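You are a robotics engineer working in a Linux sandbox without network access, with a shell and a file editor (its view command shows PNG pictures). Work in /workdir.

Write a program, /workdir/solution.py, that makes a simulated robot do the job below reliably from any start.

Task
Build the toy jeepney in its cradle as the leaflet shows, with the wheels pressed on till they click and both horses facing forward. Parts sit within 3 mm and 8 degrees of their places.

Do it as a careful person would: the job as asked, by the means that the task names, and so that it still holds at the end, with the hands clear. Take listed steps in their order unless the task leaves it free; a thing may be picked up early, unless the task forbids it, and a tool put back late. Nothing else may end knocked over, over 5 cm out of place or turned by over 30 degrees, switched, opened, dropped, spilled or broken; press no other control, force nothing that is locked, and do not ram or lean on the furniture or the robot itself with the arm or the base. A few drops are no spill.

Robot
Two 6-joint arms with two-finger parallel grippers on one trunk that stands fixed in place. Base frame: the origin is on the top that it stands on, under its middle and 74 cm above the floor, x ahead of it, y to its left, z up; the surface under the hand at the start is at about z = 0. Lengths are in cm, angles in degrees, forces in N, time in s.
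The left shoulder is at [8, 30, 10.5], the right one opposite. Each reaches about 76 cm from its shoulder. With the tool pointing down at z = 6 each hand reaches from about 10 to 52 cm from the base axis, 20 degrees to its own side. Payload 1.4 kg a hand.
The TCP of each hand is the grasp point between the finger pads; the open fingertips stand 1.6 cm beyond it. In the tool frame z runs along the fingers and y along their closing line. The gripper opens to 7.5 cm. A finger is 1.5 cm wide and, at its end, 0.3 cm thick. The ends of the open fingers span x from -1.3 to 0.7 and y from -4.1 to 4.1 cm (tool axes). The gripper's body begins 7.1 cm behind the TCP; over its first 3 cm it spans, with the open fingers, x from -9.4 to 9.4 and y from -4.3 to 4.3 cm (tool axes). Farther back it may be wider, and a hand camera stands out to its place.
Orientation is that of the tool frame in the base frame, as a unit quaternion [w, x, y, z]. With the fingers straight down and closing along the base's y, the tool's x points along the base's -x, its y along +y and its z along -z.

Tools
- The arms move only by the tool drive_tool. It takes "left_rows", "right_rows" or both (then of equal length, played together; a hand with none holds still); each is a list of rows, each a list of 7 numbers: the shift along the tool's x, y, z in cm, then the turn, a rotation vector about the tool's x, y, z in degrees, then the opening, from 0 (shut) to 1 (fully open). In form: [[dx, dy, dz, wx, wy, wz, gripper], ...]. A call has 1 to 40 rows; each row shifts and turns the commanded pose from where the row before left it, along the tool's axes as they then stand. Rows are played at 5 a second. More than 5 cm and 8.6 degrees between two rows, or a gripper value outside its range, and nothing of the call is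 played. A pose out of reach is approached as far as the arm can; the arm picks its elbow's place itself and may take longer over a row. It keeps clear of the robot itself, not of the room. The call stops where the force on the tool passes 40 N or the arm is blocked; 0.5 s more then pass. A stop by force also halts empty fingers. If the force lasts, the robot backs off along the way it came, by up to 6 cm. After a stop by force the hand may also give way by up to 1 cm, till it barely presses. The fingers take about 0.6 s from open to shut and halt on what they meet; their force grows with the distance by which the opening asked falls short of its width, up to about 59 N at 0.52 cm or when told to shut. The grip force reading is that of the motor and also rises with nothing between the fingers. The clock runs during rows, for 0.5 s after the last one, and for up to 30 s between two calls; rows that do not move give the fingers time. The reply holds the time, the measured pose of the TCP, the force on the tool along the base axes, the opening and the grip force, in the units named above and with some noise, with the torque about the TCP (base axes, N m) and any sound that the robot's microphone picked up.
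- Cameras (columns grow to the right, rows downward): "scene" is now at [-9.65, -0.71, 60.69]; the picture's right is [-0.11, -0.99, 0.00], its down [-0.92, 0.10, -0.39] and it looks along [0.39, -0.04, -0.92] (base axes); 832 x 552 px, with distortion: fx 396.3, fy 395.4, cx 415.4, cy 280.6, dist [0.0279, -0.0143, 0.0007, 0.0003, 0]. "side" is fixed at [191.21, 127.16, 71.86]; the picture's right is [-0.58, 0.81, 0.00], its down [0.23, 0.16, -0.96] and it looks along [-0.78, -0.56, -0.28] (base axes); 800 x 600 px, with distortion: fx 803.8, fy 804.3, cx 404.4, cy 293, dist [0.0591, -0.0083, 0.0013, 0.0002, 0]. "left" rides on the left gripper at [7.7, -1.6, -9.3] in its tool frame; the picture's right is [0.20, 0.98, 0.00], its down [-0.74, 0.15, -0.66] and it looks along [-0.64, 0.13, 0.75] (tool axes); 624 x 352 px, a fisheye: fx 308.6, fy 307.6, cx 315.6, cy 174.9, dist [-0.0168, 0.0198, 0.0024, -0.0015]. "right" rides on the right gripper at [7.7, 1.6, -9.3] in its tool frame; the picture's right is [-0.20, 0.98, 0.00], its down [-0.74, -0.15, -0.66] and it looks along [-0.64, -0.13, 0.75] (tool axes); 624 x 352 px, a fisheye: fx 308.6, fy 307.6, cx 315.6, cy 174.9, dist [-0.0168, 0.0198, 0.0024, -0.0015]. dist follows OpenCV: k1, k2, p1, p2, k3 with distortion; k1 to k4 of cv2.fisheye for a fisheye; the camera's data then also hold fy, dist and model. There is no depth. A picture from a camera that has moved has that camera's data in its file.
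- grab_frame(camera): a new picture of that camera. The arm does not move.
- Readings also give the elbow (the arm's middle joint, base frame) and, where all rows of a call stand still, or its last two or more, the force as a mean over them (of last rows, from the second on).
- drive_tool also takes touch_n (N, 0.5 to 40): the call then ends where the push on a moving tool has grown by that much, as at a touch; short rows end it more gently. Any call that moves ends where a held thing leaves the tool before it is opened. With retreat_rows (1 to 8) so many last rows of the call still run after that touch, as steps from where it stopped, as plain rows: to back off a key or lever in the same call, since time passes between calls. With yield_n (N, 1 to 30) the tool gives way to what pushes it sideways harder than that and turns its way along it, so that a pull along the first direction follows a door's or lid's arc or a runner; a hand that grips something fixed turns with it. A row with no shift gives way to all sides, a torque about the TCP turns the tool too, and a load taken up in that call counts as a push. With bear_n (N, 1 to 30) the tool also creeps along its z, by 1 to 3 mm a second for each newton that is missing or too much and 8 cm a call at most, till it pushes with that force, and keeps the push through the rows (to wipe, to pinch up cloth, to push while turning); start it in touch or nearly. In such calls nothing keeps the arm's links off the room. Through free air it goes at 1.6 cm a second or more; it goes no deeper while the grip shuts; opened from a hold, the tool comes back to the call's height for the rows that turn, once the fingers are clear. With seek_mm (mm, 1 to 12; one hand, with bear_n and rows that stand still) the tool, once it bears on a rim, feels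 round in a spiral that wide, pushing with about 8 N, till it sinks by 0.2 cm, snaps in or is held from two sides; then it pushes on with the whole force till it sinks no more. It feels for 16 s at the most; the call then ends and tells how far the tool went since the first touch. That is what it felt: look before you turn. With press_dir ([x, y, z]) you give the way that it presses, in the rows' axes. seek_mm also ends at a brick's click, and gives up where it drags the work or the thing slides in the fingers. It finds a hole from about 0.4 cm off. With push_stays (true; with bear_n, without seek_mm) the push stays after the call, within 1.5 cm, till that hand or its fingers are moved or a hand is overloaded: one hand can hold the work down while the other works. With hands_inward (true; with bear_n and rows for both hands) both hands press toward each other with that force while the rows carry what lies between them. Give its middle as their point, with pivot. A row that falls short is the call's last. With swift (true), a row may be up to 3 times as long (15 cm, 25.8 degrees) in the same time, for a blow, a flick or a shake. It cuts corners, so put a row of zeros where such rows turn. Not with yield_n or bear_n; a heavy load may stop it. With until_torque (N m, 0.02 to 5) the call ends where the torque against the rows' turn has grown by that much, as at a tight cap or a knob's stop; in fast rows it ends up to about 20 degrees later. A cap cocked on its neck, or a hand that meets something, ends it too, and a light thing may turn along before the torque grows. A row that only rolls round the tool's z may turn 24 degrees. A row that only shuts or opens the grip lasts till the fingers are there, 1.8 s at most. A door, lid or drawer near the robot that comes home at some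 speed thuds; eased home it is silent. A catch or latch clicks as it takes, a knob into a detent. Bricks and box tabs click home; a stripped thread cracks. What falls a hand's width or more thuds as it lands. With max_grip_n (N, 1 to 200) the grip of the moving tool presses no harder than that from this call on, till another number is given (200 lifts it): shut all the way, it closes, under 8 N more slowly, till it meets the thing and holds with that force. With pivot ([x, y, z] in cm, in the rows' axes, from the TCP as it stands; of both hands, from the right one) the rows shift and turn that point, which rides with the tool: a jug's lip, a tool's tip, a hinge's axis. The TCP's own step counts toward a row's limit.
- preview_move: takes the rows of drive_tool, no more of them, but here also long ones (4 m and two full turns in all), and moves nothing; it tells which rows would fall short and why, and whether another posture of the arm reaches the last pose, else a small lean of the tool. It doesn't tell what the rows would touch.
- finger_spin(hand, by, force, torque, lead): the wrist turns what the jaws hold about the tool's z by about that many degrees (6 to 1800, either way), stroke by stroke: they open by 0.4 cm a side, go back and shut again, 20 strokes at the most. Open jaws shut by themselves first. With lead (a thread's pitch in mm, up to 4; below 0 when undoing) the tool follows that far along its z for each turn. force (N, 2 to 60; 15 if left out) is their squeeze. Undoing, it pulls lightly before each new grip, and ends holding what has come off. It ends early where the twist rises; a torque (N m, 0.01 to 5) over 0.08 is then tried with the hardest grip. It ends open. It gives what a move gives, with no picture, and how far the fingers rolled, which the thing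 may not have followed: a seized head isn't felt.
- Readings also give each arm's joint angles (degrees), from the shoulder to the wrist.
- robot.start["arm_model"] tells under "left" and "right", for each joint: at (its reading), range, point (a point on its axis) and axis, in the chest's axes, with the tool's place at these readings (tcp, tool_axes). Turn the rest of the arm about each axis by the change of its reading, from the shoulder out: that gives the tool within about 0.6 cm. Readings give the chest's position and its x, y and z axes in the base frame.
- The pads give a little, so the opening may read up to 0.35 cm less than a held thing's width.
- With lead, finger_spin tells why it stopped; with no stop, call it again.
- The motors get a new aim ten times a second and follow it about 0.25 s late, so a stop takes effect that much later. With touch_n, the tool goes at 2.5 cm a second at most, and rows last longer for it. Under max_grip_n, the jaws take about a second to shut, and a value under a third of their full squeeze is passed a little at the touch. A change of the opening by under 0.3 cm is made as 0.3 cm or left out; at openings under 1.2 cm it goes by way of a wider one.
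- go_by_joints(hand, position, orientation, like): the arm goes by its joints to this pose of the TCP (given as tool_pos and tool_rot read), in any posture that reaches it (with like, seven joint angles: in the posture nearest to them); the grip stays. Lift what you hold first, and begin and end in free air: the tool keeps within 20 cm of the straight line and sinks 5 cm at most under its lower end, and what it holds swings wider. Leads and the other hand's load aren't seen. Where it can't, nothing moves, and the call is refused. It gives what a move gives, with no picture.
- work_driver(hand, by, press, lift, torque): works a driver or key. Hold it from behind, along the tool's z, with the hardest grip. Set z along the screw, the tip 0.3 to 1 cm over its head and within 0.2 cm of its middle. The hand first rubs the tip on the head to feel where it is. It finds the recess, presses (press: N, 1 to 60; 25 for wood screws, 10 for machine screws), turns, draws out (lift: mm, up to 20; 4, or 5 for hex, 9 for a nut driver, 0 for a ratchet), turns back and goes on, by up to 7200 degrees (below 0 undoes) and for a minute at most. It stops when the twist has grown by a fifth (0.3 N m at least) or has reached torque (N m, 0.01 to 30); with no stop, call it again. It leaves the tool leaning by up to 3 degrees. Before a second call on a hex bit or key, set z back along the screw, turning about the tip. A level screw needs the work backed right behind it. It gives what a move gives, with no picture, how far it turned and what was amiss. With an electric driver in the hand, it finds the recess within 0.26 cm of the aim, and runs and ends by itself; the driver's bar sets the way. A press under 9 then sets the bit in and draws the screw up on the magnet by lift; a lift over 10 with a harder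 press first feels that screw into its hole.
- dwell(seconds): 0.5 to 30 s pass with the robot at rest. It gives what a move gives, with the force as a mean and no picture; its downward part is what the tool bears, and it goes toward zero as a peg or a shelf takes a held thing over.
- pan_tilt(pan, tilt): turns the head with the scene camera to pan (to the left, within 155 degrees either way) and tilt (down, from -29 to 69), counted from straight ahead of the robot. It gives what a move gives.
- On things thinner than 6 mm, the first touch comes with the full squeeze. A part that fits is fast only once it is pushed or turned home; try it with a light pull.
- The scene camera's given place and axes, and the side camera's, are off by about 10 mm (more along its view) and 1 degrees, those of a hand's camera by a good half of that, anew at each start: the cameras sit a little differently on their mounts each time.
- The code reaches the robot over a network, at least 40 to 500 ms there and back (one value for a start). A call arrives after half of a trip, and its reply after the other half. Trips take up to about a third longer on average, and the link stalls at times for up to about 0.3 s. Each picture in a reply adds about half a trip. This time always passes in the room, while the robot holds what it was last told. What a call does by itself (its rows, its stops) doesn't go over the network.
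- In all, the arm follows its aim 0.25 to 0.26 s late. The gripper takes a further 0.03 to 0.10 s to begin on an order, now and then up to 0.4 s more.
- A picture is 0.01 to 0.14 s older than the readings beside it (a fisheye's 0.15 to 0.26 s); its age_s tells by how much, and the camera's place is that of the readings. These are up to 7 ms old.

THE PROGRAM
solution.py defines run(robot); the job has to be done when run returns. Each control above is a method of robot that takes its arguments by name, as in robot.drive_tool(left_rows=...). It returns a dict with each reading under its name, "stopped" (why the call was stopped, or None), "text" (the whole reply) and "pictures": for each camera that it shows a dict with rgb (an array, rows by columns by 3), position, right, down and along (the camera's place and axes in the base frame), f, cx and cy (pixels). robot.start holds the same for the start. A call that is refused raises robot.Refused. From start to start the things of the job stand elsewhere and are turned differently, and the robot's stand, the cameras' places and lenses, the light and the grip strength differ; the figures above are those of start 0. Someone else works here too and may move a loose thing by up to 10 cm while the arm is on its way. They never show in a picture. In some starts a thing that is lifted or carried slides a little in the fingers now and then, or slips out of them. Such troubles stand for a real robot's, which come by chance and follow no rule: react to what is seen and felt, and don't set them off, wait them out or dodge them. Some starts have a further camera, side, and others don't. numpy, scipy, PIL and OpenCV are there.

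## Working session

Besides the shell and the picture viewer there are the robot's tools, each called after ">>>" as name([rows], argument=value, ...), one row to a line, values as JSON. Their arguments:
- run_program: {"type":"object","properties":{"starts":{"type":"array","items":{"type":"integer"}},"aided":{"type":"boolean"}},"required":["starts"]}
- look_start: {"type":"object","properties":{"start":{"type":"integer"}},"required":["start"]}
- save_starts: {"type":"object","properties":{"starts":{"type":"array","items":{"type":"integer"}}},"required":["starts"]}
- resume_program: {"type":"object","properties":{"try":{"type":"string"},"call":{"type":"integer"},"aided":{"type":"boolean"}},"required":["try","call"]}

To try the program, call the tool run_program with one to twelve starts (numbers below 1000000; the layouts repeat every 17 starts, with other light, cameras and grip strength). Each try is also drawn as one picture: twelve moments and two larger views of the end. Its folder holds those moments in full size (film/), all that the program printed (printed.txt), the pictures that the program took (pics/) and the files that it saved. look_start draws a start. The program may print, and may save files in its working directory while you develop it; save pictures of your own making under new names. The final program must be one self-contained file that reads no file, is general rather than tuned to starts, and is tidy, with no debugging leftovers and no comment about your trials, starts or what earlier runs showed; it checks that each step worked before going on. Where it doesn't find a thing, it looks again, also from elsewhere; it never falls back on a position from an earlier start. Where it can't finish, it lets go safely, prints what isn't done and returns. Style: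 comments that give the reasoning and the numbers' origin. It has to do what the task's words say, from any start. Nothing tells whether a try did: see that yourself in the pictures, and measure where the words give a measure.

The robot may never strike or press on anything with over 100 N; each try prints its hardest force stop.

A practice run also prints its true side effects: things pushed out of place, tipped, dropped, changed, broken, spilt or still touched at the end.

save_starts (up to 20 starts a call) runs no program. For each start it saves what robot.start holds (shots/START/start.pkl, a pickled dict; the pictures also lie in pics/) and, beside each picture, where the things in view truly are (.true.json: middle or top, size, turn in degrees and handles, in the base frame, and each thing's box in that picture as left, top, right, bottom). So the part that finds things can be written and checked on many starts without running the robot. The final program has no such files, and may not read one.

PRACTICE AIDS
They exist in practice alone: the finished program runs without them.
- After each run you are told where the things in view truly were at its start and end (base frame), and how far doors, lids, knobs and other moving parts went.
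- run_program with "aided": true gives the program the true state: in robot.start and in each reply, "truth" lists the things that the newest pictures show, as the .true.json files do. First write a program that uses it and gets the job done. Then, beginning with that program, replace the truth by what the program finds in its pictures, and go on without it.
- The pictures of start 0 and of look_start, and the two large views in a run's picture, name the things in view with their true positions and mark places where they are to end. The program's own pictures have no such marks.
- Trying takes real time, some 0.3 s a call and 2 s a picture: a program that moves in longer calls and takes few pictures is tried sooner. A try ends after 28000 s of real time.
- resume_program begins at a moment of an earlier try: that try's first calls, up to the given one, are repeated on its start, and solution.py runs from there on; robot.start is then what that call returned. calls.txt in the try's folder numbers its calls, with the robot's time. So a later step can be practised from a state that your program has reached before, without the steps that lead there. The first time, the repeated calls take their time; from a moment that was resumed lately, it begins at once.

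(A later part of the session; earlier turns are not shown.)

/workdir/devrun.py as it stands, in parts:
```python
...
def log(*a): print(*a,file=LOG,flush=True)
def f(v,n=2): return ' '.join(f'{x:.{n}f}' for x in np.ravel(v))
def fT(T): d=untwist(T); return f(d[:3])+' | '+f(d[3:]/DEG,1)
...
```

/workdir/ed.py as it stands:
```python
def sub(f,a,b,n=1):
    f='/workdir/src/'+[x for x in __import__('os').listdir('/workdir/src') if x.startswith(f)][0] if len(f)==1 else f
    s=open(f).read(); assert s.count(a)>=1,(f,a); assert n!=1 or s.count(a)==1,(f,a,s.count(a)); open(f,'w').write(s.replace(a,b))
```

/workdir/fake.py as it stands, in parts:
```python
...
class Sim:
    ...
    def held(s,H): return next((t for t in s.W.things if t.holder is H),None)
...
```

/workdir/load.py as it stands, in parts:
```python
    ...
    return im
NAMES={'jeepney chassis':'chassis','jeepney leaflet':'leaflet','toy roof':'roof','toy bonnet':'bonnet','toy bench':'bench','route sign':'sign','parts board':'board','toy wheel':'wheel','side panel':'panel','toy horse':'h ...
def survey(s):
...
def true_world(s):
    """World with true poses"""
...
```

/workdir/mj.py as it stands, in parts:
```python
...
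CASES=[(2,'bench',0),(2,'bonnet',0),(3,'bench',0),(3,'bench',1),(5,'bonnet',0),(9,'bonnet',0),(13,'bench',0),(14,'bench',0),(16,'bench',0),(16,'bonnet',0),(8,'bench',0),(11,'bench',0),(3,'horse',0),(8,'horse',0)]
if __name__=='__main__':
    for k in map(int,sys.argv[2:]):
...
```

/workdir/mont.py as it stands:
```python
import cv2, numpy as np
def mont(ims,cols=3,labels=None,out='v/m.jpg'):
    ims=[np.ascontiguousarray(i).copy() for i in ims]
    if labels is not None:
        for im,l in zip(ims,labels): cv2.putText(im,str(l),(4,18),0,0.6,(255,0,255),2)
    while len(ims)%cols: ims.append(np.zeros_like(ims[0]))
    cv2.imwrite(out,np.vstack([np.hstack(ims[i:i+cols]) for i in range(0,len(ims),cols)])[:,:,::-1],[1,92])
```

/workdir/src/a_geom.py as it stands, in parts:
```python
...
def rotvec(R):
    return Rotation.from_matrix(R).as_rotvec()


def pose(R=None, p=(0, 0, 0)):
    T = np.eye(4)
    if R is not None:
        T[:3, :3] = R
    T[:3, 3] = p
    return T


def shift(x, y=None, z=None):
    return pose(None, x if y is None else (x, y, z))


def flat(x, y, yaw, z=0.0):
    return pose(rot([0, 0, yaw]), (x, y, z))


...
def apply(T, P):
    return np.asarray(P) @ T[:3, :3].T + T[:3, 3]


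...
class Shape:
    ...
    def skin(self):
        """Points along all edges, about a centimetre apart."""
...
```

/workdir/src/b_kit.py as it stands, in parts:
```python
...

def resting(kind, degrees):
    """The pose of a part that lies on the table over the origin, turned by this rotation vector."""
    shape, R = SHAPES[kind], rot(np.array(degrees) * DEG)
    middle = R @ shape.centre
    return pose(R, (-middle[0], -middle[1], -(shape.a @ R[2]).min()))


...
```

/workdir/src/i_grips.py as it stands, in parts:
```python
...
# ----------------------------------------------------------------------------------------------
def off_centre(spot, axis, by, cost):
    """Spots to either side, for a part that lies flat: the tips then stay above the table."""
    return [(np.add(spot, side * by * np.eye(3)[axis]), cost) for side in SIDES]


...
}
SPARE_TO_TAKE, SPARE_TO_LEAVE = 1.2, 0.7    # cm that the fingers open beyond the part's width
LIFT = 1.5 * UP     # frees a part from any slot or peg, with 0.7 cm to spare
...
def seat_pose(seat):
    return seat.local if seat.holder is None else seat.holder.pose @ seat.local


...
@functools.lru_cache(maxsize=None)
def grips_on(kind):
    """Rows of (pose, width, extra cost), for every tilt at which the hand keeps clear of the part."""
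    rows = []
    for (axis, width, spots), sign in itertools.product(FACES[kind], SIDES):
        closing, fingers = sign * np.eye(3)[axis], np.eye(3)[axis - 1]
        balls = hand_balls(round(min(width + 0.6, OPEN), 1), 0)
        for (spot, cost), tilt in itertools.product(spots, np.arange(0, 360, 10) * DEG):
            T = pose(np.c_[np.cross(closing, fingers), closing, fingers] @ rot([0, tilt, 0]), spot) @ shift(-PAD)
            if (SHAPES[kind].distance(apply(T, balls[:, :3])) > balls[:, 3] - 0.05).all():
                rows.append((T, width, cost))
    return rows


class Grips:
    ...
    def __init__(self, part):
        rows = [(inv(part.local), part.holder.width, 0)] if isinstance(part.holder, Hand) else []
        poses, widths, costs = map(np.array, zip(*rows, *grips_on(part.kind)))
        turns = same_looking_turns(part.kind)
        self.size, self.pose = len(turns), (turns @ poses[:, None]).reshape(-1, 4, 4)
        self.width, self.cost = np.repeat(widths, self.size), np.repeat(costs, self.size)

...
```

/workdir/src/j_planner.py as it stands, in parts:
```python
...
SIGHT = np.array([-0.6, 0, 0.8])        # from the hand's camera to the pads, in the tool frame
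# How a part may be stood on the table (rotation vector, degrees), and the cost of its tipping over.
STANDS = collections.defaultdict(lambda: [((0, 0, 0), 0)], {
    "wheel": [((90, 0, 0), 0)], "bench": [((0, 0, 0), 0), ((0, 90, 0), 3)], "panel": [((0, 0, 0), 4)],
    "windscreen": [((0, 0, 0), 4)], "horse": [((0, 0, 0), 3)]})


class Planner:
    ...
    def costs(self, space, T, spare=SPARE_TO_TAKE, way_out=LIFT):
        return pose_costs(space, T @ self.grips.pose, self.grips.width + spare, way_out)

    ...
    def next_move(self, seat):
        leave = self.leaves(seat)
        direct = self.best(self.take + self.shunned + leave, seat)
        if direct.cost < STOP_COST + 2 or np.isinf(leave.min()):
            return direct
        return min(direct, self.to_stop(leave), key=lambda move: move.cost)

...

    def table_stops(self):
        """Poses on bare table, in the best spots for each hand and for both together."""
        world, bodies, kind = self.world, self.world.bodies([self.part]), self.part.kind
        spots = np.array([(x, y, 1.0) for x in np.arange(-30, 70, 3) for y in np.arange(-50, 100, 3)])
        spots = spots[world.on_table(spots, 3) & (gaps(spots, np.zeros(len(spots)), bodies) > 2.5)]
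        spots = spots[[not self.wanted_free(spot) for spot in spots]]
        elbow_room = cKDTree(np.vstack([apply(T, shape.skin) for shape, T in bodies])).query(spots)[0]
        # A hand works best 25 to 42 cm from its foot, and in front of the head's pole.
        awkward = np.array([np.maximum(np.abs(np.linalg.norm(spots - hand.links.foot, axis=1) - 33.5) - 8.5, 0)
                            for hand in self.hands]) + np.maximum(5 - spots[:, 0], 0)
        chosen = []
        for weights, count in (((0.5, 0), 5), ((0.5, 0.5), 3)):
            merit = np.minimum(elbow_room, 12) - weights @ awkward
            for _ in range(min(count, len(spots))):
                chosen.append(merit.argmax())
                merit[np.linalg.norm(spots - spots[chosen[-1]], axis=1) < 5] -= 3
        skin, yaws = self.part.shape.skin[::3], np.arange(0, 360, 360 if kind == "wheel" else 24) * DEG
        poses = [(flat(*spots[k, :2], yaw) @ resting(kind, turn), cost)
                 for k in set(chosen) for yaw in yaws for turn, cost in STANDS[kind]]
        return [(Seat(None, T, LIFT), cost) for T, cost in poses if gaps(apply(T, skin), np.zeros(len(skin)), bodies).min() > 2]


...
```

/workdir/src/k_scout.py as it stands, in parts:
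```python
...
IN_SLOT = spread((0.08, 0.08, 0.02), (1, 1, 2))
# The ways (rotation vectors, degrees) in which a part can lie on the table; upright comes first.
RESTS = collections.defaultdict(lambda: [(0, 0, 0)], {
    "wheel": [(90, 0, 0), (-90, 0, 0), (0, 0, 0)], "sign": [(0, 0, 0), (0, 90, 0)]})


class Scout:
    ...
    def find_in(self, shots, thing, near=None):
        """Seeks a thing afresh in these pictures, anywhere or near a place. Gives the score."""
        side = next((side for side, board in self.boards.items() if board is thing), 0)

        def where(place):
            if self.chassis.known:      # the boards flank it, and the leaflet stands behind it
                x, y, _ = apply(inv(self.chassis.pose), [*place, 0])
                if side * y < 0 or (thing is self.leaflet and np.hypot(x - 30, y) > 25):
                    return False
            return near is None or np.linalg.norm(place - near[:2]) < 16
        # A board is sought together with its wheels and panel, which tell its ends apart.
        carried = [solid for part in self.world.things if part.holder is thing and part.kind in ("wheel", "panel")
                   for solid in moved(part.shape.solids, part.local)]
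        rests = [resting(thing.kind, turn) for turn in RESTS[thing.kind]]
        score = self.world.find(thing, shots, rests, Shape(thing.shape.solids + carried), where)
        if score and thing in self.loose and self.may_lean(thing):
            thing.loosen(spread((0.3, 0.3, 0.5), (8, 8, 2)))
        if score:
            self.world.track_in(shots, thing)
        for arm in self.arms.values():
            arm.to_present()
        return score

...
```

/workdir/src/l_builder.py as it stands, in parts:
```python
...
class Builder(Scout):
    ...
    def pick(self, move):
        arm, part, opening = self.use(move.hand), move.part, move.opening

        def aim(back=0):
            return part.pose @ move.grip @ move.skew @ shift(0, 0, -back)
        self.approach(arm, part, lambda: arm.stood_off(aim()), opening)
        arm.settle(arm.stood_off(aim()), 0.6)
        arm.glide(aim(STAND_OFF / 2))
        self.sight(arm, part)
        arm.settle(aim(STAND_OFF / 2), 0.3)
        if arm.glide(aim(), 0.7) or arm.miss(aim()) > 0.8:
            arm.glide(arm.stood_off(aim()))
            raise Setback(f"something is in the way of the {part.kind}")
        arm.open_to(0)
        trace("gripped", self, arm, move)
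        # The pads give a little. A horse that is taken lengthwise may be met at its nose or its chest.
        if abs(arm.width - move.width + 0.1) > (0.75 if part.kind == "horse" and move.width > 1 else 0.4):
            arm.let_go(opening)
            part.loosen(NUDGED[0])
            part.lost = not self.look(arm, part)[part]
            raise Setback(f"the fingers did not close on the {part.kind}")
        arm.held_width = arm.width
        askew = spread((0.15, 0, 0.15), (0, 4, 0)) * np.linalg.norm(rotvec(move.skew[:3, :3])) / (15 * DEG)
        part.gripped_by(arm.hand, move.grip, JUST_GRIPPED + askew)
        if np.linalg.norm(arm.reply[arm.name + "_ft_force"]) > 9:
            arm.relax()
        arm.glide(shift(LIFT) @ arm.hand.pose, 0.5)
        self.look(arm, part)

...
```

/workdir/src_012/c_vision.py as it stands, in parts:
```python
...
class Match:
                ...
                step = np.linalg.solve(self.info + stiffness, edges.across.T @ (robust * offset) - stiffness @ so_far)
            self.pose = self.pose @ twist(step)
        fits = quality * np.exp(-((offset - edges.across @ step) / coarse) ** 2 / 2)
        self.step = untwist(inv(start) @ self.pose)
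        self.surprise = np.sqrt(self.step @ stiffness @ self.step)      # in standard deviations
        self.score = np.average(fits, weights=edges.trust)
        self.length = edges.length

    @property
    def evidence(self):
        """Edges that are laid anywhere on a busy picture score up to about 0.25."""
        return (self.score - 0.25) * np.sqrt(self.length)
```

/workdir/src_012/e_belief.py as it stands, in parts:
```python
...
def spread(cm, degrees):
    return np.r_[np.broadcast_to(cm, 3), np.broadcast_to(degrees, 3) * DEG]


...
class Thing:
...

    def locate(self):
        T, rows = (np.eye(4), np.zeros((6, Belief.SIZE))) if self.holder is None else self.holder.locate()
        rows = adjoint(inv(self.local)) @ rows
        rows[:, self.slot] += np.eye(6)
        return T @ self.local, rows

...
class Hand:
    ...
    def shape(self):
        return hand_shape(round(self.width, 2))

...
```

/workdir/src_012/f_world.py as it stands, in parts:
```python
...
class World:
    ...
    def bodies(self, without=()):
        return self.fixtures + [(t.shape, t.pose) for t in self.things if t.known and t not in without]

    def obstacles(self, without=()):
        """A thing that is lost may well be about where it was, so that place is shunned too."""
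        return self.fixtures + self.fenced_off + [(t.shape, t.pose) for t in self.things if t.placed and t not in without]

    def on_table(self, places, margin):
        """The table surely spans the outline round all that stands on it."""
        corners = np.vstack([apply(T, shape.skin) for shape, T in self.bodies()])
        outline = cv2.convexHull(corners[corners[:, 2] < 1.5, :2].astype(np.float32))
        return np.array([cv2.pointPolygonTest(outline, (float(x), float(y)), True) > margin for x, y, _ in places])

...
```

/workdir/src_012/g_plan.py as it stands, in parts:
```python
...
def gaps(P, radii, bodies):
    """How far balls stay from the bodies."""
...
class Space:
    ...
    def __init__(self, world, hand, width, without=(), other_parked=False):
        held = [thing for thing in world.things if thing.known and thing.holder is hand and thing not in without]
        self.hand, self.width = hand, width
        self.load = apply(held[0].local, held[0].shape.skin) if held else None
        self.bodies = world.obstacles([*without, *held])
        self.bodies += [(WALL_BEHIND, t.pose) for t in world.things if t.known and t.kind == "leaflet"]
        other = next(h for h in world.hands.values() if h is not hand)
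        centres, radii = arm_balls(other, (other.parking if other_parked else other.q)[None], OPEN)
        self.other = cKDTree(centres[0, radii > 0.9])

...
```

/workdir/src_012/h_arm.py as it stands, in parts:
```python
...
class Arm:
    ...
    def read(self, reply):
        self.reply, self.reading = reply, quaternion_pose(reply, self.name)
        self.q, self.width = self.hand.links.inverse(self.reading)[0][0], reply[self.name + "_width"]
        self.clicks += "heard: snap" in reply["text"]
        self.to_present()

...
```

View /workdir/v/m.jpg

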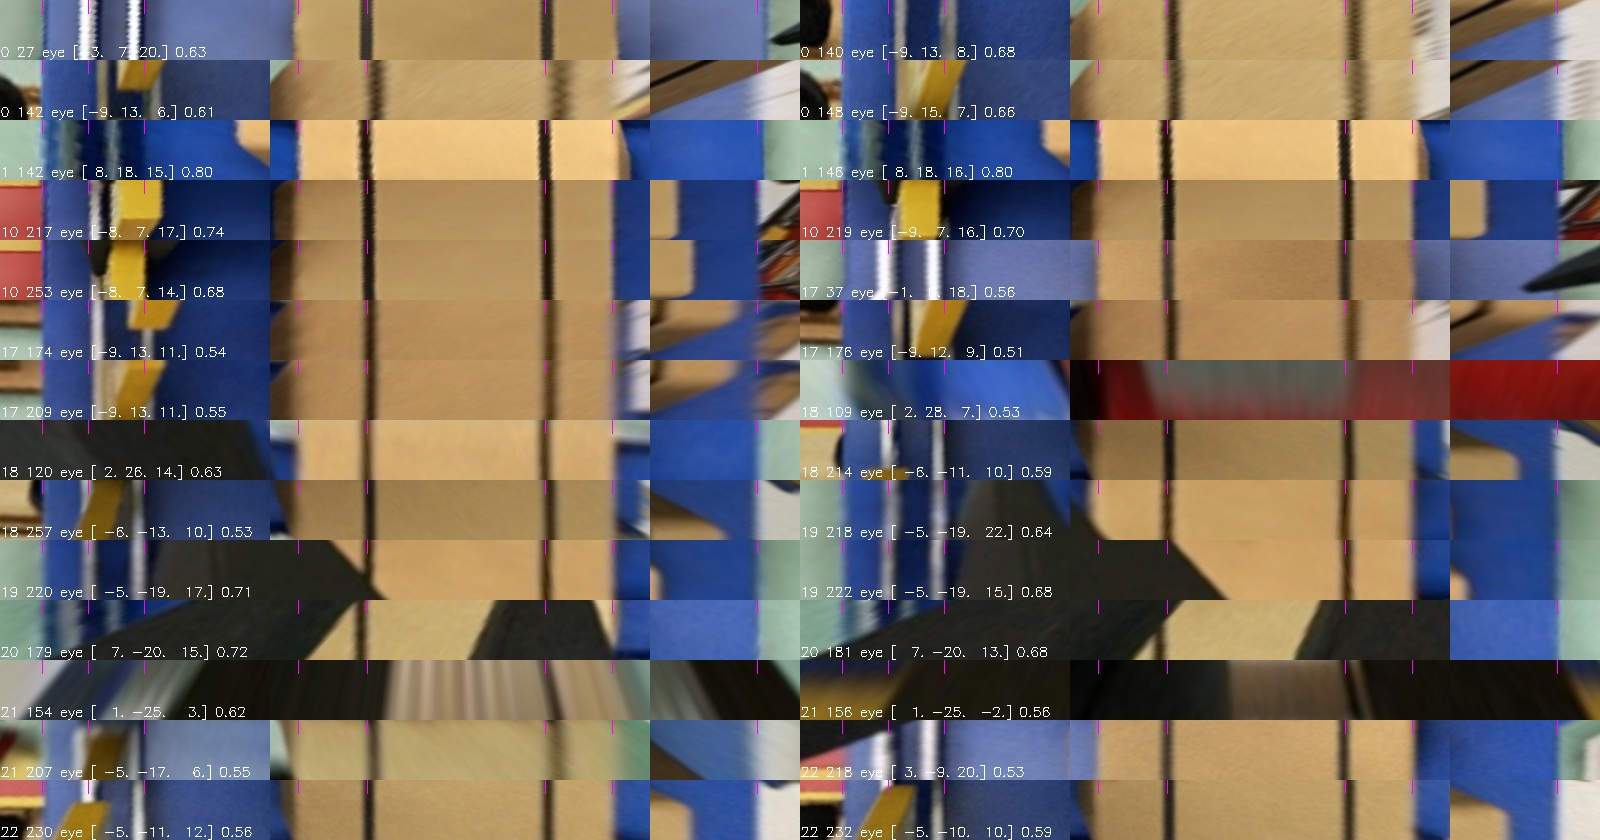

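```bash
cd /workdir
cat > /tmp/e3.py <<'EOF'
import sys; sys.path.insert(0,'/workdir')
from ed import sub
# things carried by a held or absent thing go with it
sub('f','''        return self.fixtures + self.fenced_off + [(t.shape, t.pose) for t in self.things if t.placed and t not in without]
''','''        things = [t for t in self.things if t.placed and not any(link in without for link in t.chain)]
        return self.fixtures + self.fenced_off + [(t.shape, t.pose) for t in things]
''')
sub('g','''        held = [thing for thing in world.things if thing.known and thing.holder is hand and thing not in without]
        self.hand, self.width = hand, width
        self.load = apply(held[0].local, held[0].shape.skin) if held else None
''','''        held = [t for t in world.things if t.known and t.chain[0].holder is hand and t.chain[0] not in without]
        self.hand, self.width = hand, width
        self.load = np.vstack([apply(inv(hand.pose) @ t.pose, t.shape.skin) for t in held]) if held else None
''')
# rests and stands
sub('k','''# The ways (rotation vectors, degrees) in which a part can lie on the table; upright comes first.
RESTS = collections.defaultdict(lambda: [(0, 0, 0)], {
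    "wheel": [(90, 0, 0), (-90, 0, 0), (0, 0, 0)], "sign": [(0, 0, 0), (0, 90, 0)]})
''','''# The ways (rotation vectors, degrees) in which a part can lie, besides standing upright.
TUMBLED = {"wheel": [(90, 0, 0), (-90, 0, 0)], "sign": [(0, 90, 0)], "windscreen": [(0, 90, 0)], "panel": [(90, 0, 0)],
           "horse": [(90, 0, 0), (-90, 0, 0)], "bench": [(90, 0, 0), (180, 0, 0)]}
''')
sub('k','''        rests = [resting(thing.kind, turn) for turn in RESTS[thing.kind]]
''','''        rests = [resting(thing.kind, turn) for turn in [(0, 0, 0), *TUMBLED.get(thing.kind, ())]]
''')
sub('j','''# How a part may be stood on the table (rotation vector, degrees), and the cost of its tipping over.
STANDS = collections.defaultdict(lambda: [((0, 0, 0), 0)], {
    "wheel": [((90, 0, 0), 0)], "bench": [((0, 0, 0), 0), ((0, 90, 0), 3)], "panel": [((0, 0, 0), 4)],
    "windscreen": [((0, 0, 0), 4)], "horse": [((0, 0, 0), 3)]})
''','''# The cost of standing a part upright on the table, where it may tip over.
TOP_HEAVY = {"wheel": 4, "panel": 4, "windscreen": 4, "horse": 3}
''')
sub('j','''        skin, yaws = self.part.shape.skin[::3], np.arange(0, 360, 360 if kind == "wheel" else 24) * DEG
        poses = [(flat(*spots[k, :2], yaw) @ resting(kind, turn), cost)
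                 for k in set(chosen) for yaw in yaws for turn, cost in STANDS[kind]]
''','''        skin, yaws = self.part.shape.skin[::3], np.arange(0, 360, 24) * DEG
        poses = [(flat(*spots[k, :2], yaw) @ stance, cost) for k in set(chosen) for stance, cost in self.stances()
                 for yaw in (yaws[:1] if kind == "wheel" and abs(stance[2, 1]) > 0.99 else yaws)]
''')
sub('j','''    def table_stops(self):
''','''    def stances(self):
        """The ways of leaving the part on the table, with their costs. One that has tumbled may have
        to be turned over by stages; and at a pinch it is let go of just as it hangs, from close above."""
        part = self.part
        turns = [((0, 0, 0), TOP_HEAVY.get(part.kind, 0))] + [((0, 90, 0), 3)] * (part.kind == "bench")
        if part.kind == "wheel" or part.pose[2, 2] < 0.5:
            turns += [(turn, 1) for turn in TUMBLED.get(part.kind, ())]
        stances = [(resting(part.kind, turn), cost) for turn, cost in turns]
        if isinstance(part.holder, Hand):
            hanging = rotvec(rot([0, np.pi, 0]) @ part.local[:3, :3]) / DEG
            stances.append((shift(0.6 * UP) @ resting(part.kind, hanging), 15))
        return stances

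    def table_stops(self):
''')
sub('b','''def resting(kind, degrees):''','''# The ways (rotation vectors, degrees) in which a part can lie, besides standing upright.
TUMBLED = {"wheel": [(90, 0, 0), (-90, 0, 0)], "sign": [(0, 90, 0)], "windscreen": [(0, 90, 0)], "panel": [(90, 0, 0)],
           "horse": [(90, 0, 0), (-90, 0, 0)], "bench": [(90, 0, 0), (180, 0, 0)]}


def resting(kind, degrees):''')
sub('k','''# The ways (rotation vectors, degrees) in which a part can lie, besides standing upright.
TUMBLED = {"wheel": [(90, 0, 0), (-90, 0, 0)], "sign": [(0, 90, 0)], "windscreen": [(0, 90, 0)], "panel": [(90, 0, 0)],
           "horse": [(90, 0, 0), (-90, 0, 0)], "bench": [(90, 0, 0), (180, 0, 0)]}
''','')
EOF
python /tmp/e3.py; cat > t40.py <<'EOF'
# chains of moves for a part lying in a tumbled rest (ideal execution)
from load import *
import copy
def f(v,n=1): return ' '.join(f'{x:.{n}f}' for x in np.ravel(v))
def chain(layout,kind,turn,seed):
    W=true_world(layout); rng=np.random.default_rng(seed)
    for H in W.hands.values(): H.parking=np.r_[(-1 if H.name=='right' else 1)*1.8,FOLDED,0]
    g=lambda k:[t for t in W.things if t.kind==k]; ch=g('chassis')[0]; part=g(kind)[0]; z=spread(.01,.01)
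    order=['wheel','bench','windscreen','bonnet','panel','roof','sign','horse']
    seats=dict(wheel=[flat(x,s*5.05,(1-s)*np.pi/2,AXLE_Z) for s in(1,-1) for x in AXLES_X],bench=[shift(5.7,s*1.95,DECK) for s in SIDES],windscreen=[shift(-4.39,0,DECK)],bonnet=[shift(-8.76,0,DECK)],panel=[shift(4.19,s*3.55,DECK) for s in SIDES],roof=[shift(3.3,0,10.41)],sign=[shift(-3.78,0,11.57)],horse=[shift(-10.55,1.6,8.09)])
    for k in order[:order.index(kind)]:
        for t,T in zip(g(k),seats[k]): t.put(ch,T,z)
    seat=Seat(ch,seats[kind][0],np.array([0,1.5,0]) if kind=='wheel' else LIFT)
    while True:
        T=flat(*(ch.pose[:2,3]+rng.uniform(-25,25,2)),rng.uniform(0,7))@resting(kind,turn); sk=apply(T,part.shape.skin)
        if gaps(sk,np.zeros(len(sk)),W.bodies([part])).min()>1.5 and W.on_table(T[None,:3,3],0)[0] and 22<np.linalg.norm(T[:3,3]-W.hands['left'].links.foot)<55: break
    part.put(None,T,z); out=[]
    for _ in range(5):
        t0=time.time(); m=Planner(W,part).next_move(seat)
        if not np.isfinite(m.cost): out.append(f'NO WAY ({time.time()-t0:.0f}s)'); break
        tilt=lambda X:np.degrees(np.arccos(-X[2,2]))
        out.append(f'{m.hand.name[0]} c{m.cost:.0f} w{m.width} tilt {tilt(part.pose@m.grip):.0f}->'+('SEAT' if m.seat is seat else ('slot ' if m.seat.holder else '')+'up('+f(seat_pose(m.seat)[2,:3],0)+')')+f' {tilt(seat_pose(m.seat)@m.grip):.0f} ({time.time()-t0:.0f}s)')
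        if m.seat is seat: break
        part.put(m.seat.holder,m.seat.local,z)
    print(layout,kind,turn,' | '.join(out),flush=True)
if __name__=='__main__':
    for kind in sys.argv[3:]:
        for turn in TUMBLED[kind]: chain(int(sys.argv[1]),kind,turn,int(sys.argv[2]))
EOF
export OMP_NUM_THREADS=1 OPENBLAS_NUM_THREADS=1; (timeout 560 python t40.py 13 0 sign windscreen panel wheel > /tmp/a.txt 2>&1 &  timeout 560 python t40.py 10 0 horse bench > /tmp/b.txt 2>&1; wait); cat /tmp/a.txt /tmp/b.txt | cut -c1-300
```

```text
13 sign (0, 90, 0) l c18 w5.12 tilt 20->SEAT 70 (20s)
13 windscreen (0, 90, 0) l c24 w6.06 tilt 0->up(-1 0 0) 0 (13s) | l c13 w6.06 tilt 20->SEAT 70 (14s)
13 panel (90, 0, 0) l c27 w6.17 tilt 30->slot up(1 0 0) 60 (11s) | l c12 w0.66 tilt 40->up(0 0 1) 50 (9s) | l c1 w0.66 tilt 10->SEAT 10 (3s)
13 wheel (90, 0, 0) l c14 w4.36 tilt 50->up(0 0 1) 57 (19s) | l c0 w4.36 tilt 0->SEAT 0 (1s)
13 wheel (-90, 0, 0) l c11 w4.36 tilt 40->slot up(0 0 1) 124 (17s) | l c1 w4.36 tilt 15->SEAT 15 (1s)
10 horse (90, 0, 0) NO WAY (26s)
10 horse (-90, 0, 0) NO WAY (32s)
10 bench (90, 0, 0) l c19 w2.12 tilt 40->up(-1 0 0) 130 (26s) | l c6 w1.5 tilt 70->SEAT 20 (5s)
10 bench (180, 0, 0) l c21 w1.5 tilt 40->up(-1 0 0) 130 (27s) | r c8 w1.5 tilt 50->up(0 0 1) 40 (27s) | l c1 w1.5 tilt 0->SEAT 0 (3s)
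```

```bash
cd /workdir; cat > /tmp/e4.py <<'EOF'
import sys; sys.path.insert(0,'/workdir')
from ed import sub
s=open('/workdir/src/i_grips.py').read()
a=s.index('def off_centre'); b=s.index('SPARE_TO_TAKE, SPARE')
s=s[:a]+'''def off_centre(spot, axis, offsets, cost):
    """Spots to either side, for a part that lies flat: the tips then stay above the table. They
    stand 0.7 cm beyond the spot, and 1 cm at a slant."""
    return [(np.add(spot, side * by * np.eye(3)[axis]), cost + by) for side in SIDES for by in offsets]


# Per kind: closing axis, width there, and pairs of (where the pads go, extra cost).
FACES = {
    "wheel": [(0, 4.36, [((0, 0.15, 0), 0), *off_centre((0, 0, 0), 1, [0.5], 0.5)])],
    "bench": [(1, 1.5, [((0, 0, 1.65), 0), ((-2.2, 0, 1.65), 0.5), ((-4.2, 0, 1.65), 1.5), ((-3.5, 0, 0.9), 2)])],
    "bonnet": [(1, 5.46, [((0, 0, 2.2), 0), ((-2, 0, 2.3), 0.7), ((2, 0, 2.3), 0.7)])],
    "roof": [(1, 3.86, [((1.3, 0, 2.15), 0), ((-1.2, 0, 2.15), 0.3)])],
    "panel": [(1, 0.66, [((x, 0, 5.0), (x / 5) ** 2) for x in (0, -3.6, 3.6, -6.6, 6.6)])],
    "windscreen": [(0, 0.66, [((0, y, 5.0), abs(y) / 4) for y in (0, -2.3, 2.3)]), (1, 6.06, [((0, 0, 4.6), 0.8)])],
    "sign": [(0, 0.66, [((0, 0, 1.7), 0)]), (1, 5.12, [((0, 0, 1.7), 0.8)])],
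    "horse": [(1, 0.58, [((-0.05, 0, 1.95), 0), ((-0.9, 0, 2.6), 1.0)])],
}
# More of them for a part that has tumbled.
EDGES = {
    "bench": [(2, 2.12, off_centre((-3.5, 0, 1.06), 1, [0.35], 2) + off_centre((0, 0, 1.06), 1, [0.35], 1.5))],
    "panel": [(2, 6.17, off_centre((-4.5, 0, 3.08), 1, [0.55, 0.8], 2.5) + off_centre((4.5, 0, 3.08), 1, [0.55, 0.8], 2.5))],
    "windscreen": [(1, 6.06, off_centre((0, 0, 3.2), 0, [0.55, 0.8], 2.5))],
    "sign": [(1, 5.12, off_centre((0, 0, 1.7), 0, [0.55, 0.8], 2.5))],
    "horse": [(0, 2.47, off_centre((0.18, 0, 1.7), 1, [0.55, 0.8], 4))],
}
'''+s[b:]
open('/workdir/src/i_grips.py','w').write(s)
sub('i','def grips_on(kind):','def grips_on(kind, tumbled):')
sub('i','itertools.product(FACES[kind], SIDES)','itertools.product(FACES[kind] + EDGES.get(kind, []) * tumbled, SIDES)')
sub('i','*grips_on(part.kind))','*grips_on(part.kind, part.tumbled))')
sub('j','if part.kind == "wheel" or part.pose[2, 2] < 0.5:','if part.kind == "wheel" or part.tumbled:')
sub('e','''    def locate(self):
        T, rows = (np.eye(4)''','''    @property
    def tumbled(self):
        return bool(self.pose[2, 2] < 0.8)

    def locate(self):
        T, rows = (np.eye(4)''')
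sub('l','''        # The pads give a little. A horse that is taken lengthwise may be met at its nose or its chest.
        if abs(arm.width - move.width + 0.1) > (0.75 if part.kind == "horse" and move.width > 1 else 0.4):''','''        # The pads give a little. A horse that is taken lengthwise may be met at its tail or its rump.
        if abs(arm.width - move.width + 0.1) > (0.6 if part.kind == "horse" and move.width > 1 else 0.4):''')
EOF
python /tmp/e4.py; export OMP_NUM_THREADS=1 OPENBLAS_NUM_THREADS=1; (timeout 560 python t40.py 13 0 sign windscreen panel > /tmp/a.txt 2>&1 &  timeout 560 python t40.py 10 0 horse bench > /tmp/b.txt 2>&1; wait); cat /tmp/a.txt /tmp/b.txt | cut -c1-300
```

```text
13 sign (0, 90, 0) l c14 w5.12 tilt 50->up(0 0 1) 40 (24s) | l c1 w0.66 tilt 20->SEAT 20 (2s)
13 windscreen (0, 90, 0) l c17 w6.06 tilt 40->up(0 0 1) 50 (15s) | l c0 w0.66 tilt 10->SEAT 10 (3s)
13 panel (90, 0, 0) l c26 w6.17 tilt 40->slot up(1 0 0) 50 (11s) | l c12 w0.66 tilt 40->up(0 0 1) 50 (10s) | l c1 w0.66 tilt 10->SEAT 10 (2s)
10 horse (90, 0, 0) l c25 w2.47 tilt 50->up(0 0 1) 40 (19s) | l c0 w0.58 tilt 10->SEAT 10 (2s)
10 horse (-90, 0, 0) l c18 w2.47 tilt 40->SEAT 50 (22s)
10 bench (90, 0, 0) l c19 w2.12 tilt 40->up(-1 0 0) 130 (30s) | l c6 w1.5 tilt 70->SEAT 20 (4s)
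10 bench (180, 0, 0) l c21 w1.5 tilt 40->up(-1 0 0) 130 (26s) | r c8 w1.5 tilt 50->up(0 0 1) 40 (29s) | l c1 w1.5 tilt 0->SEAT 0 (2s)
```

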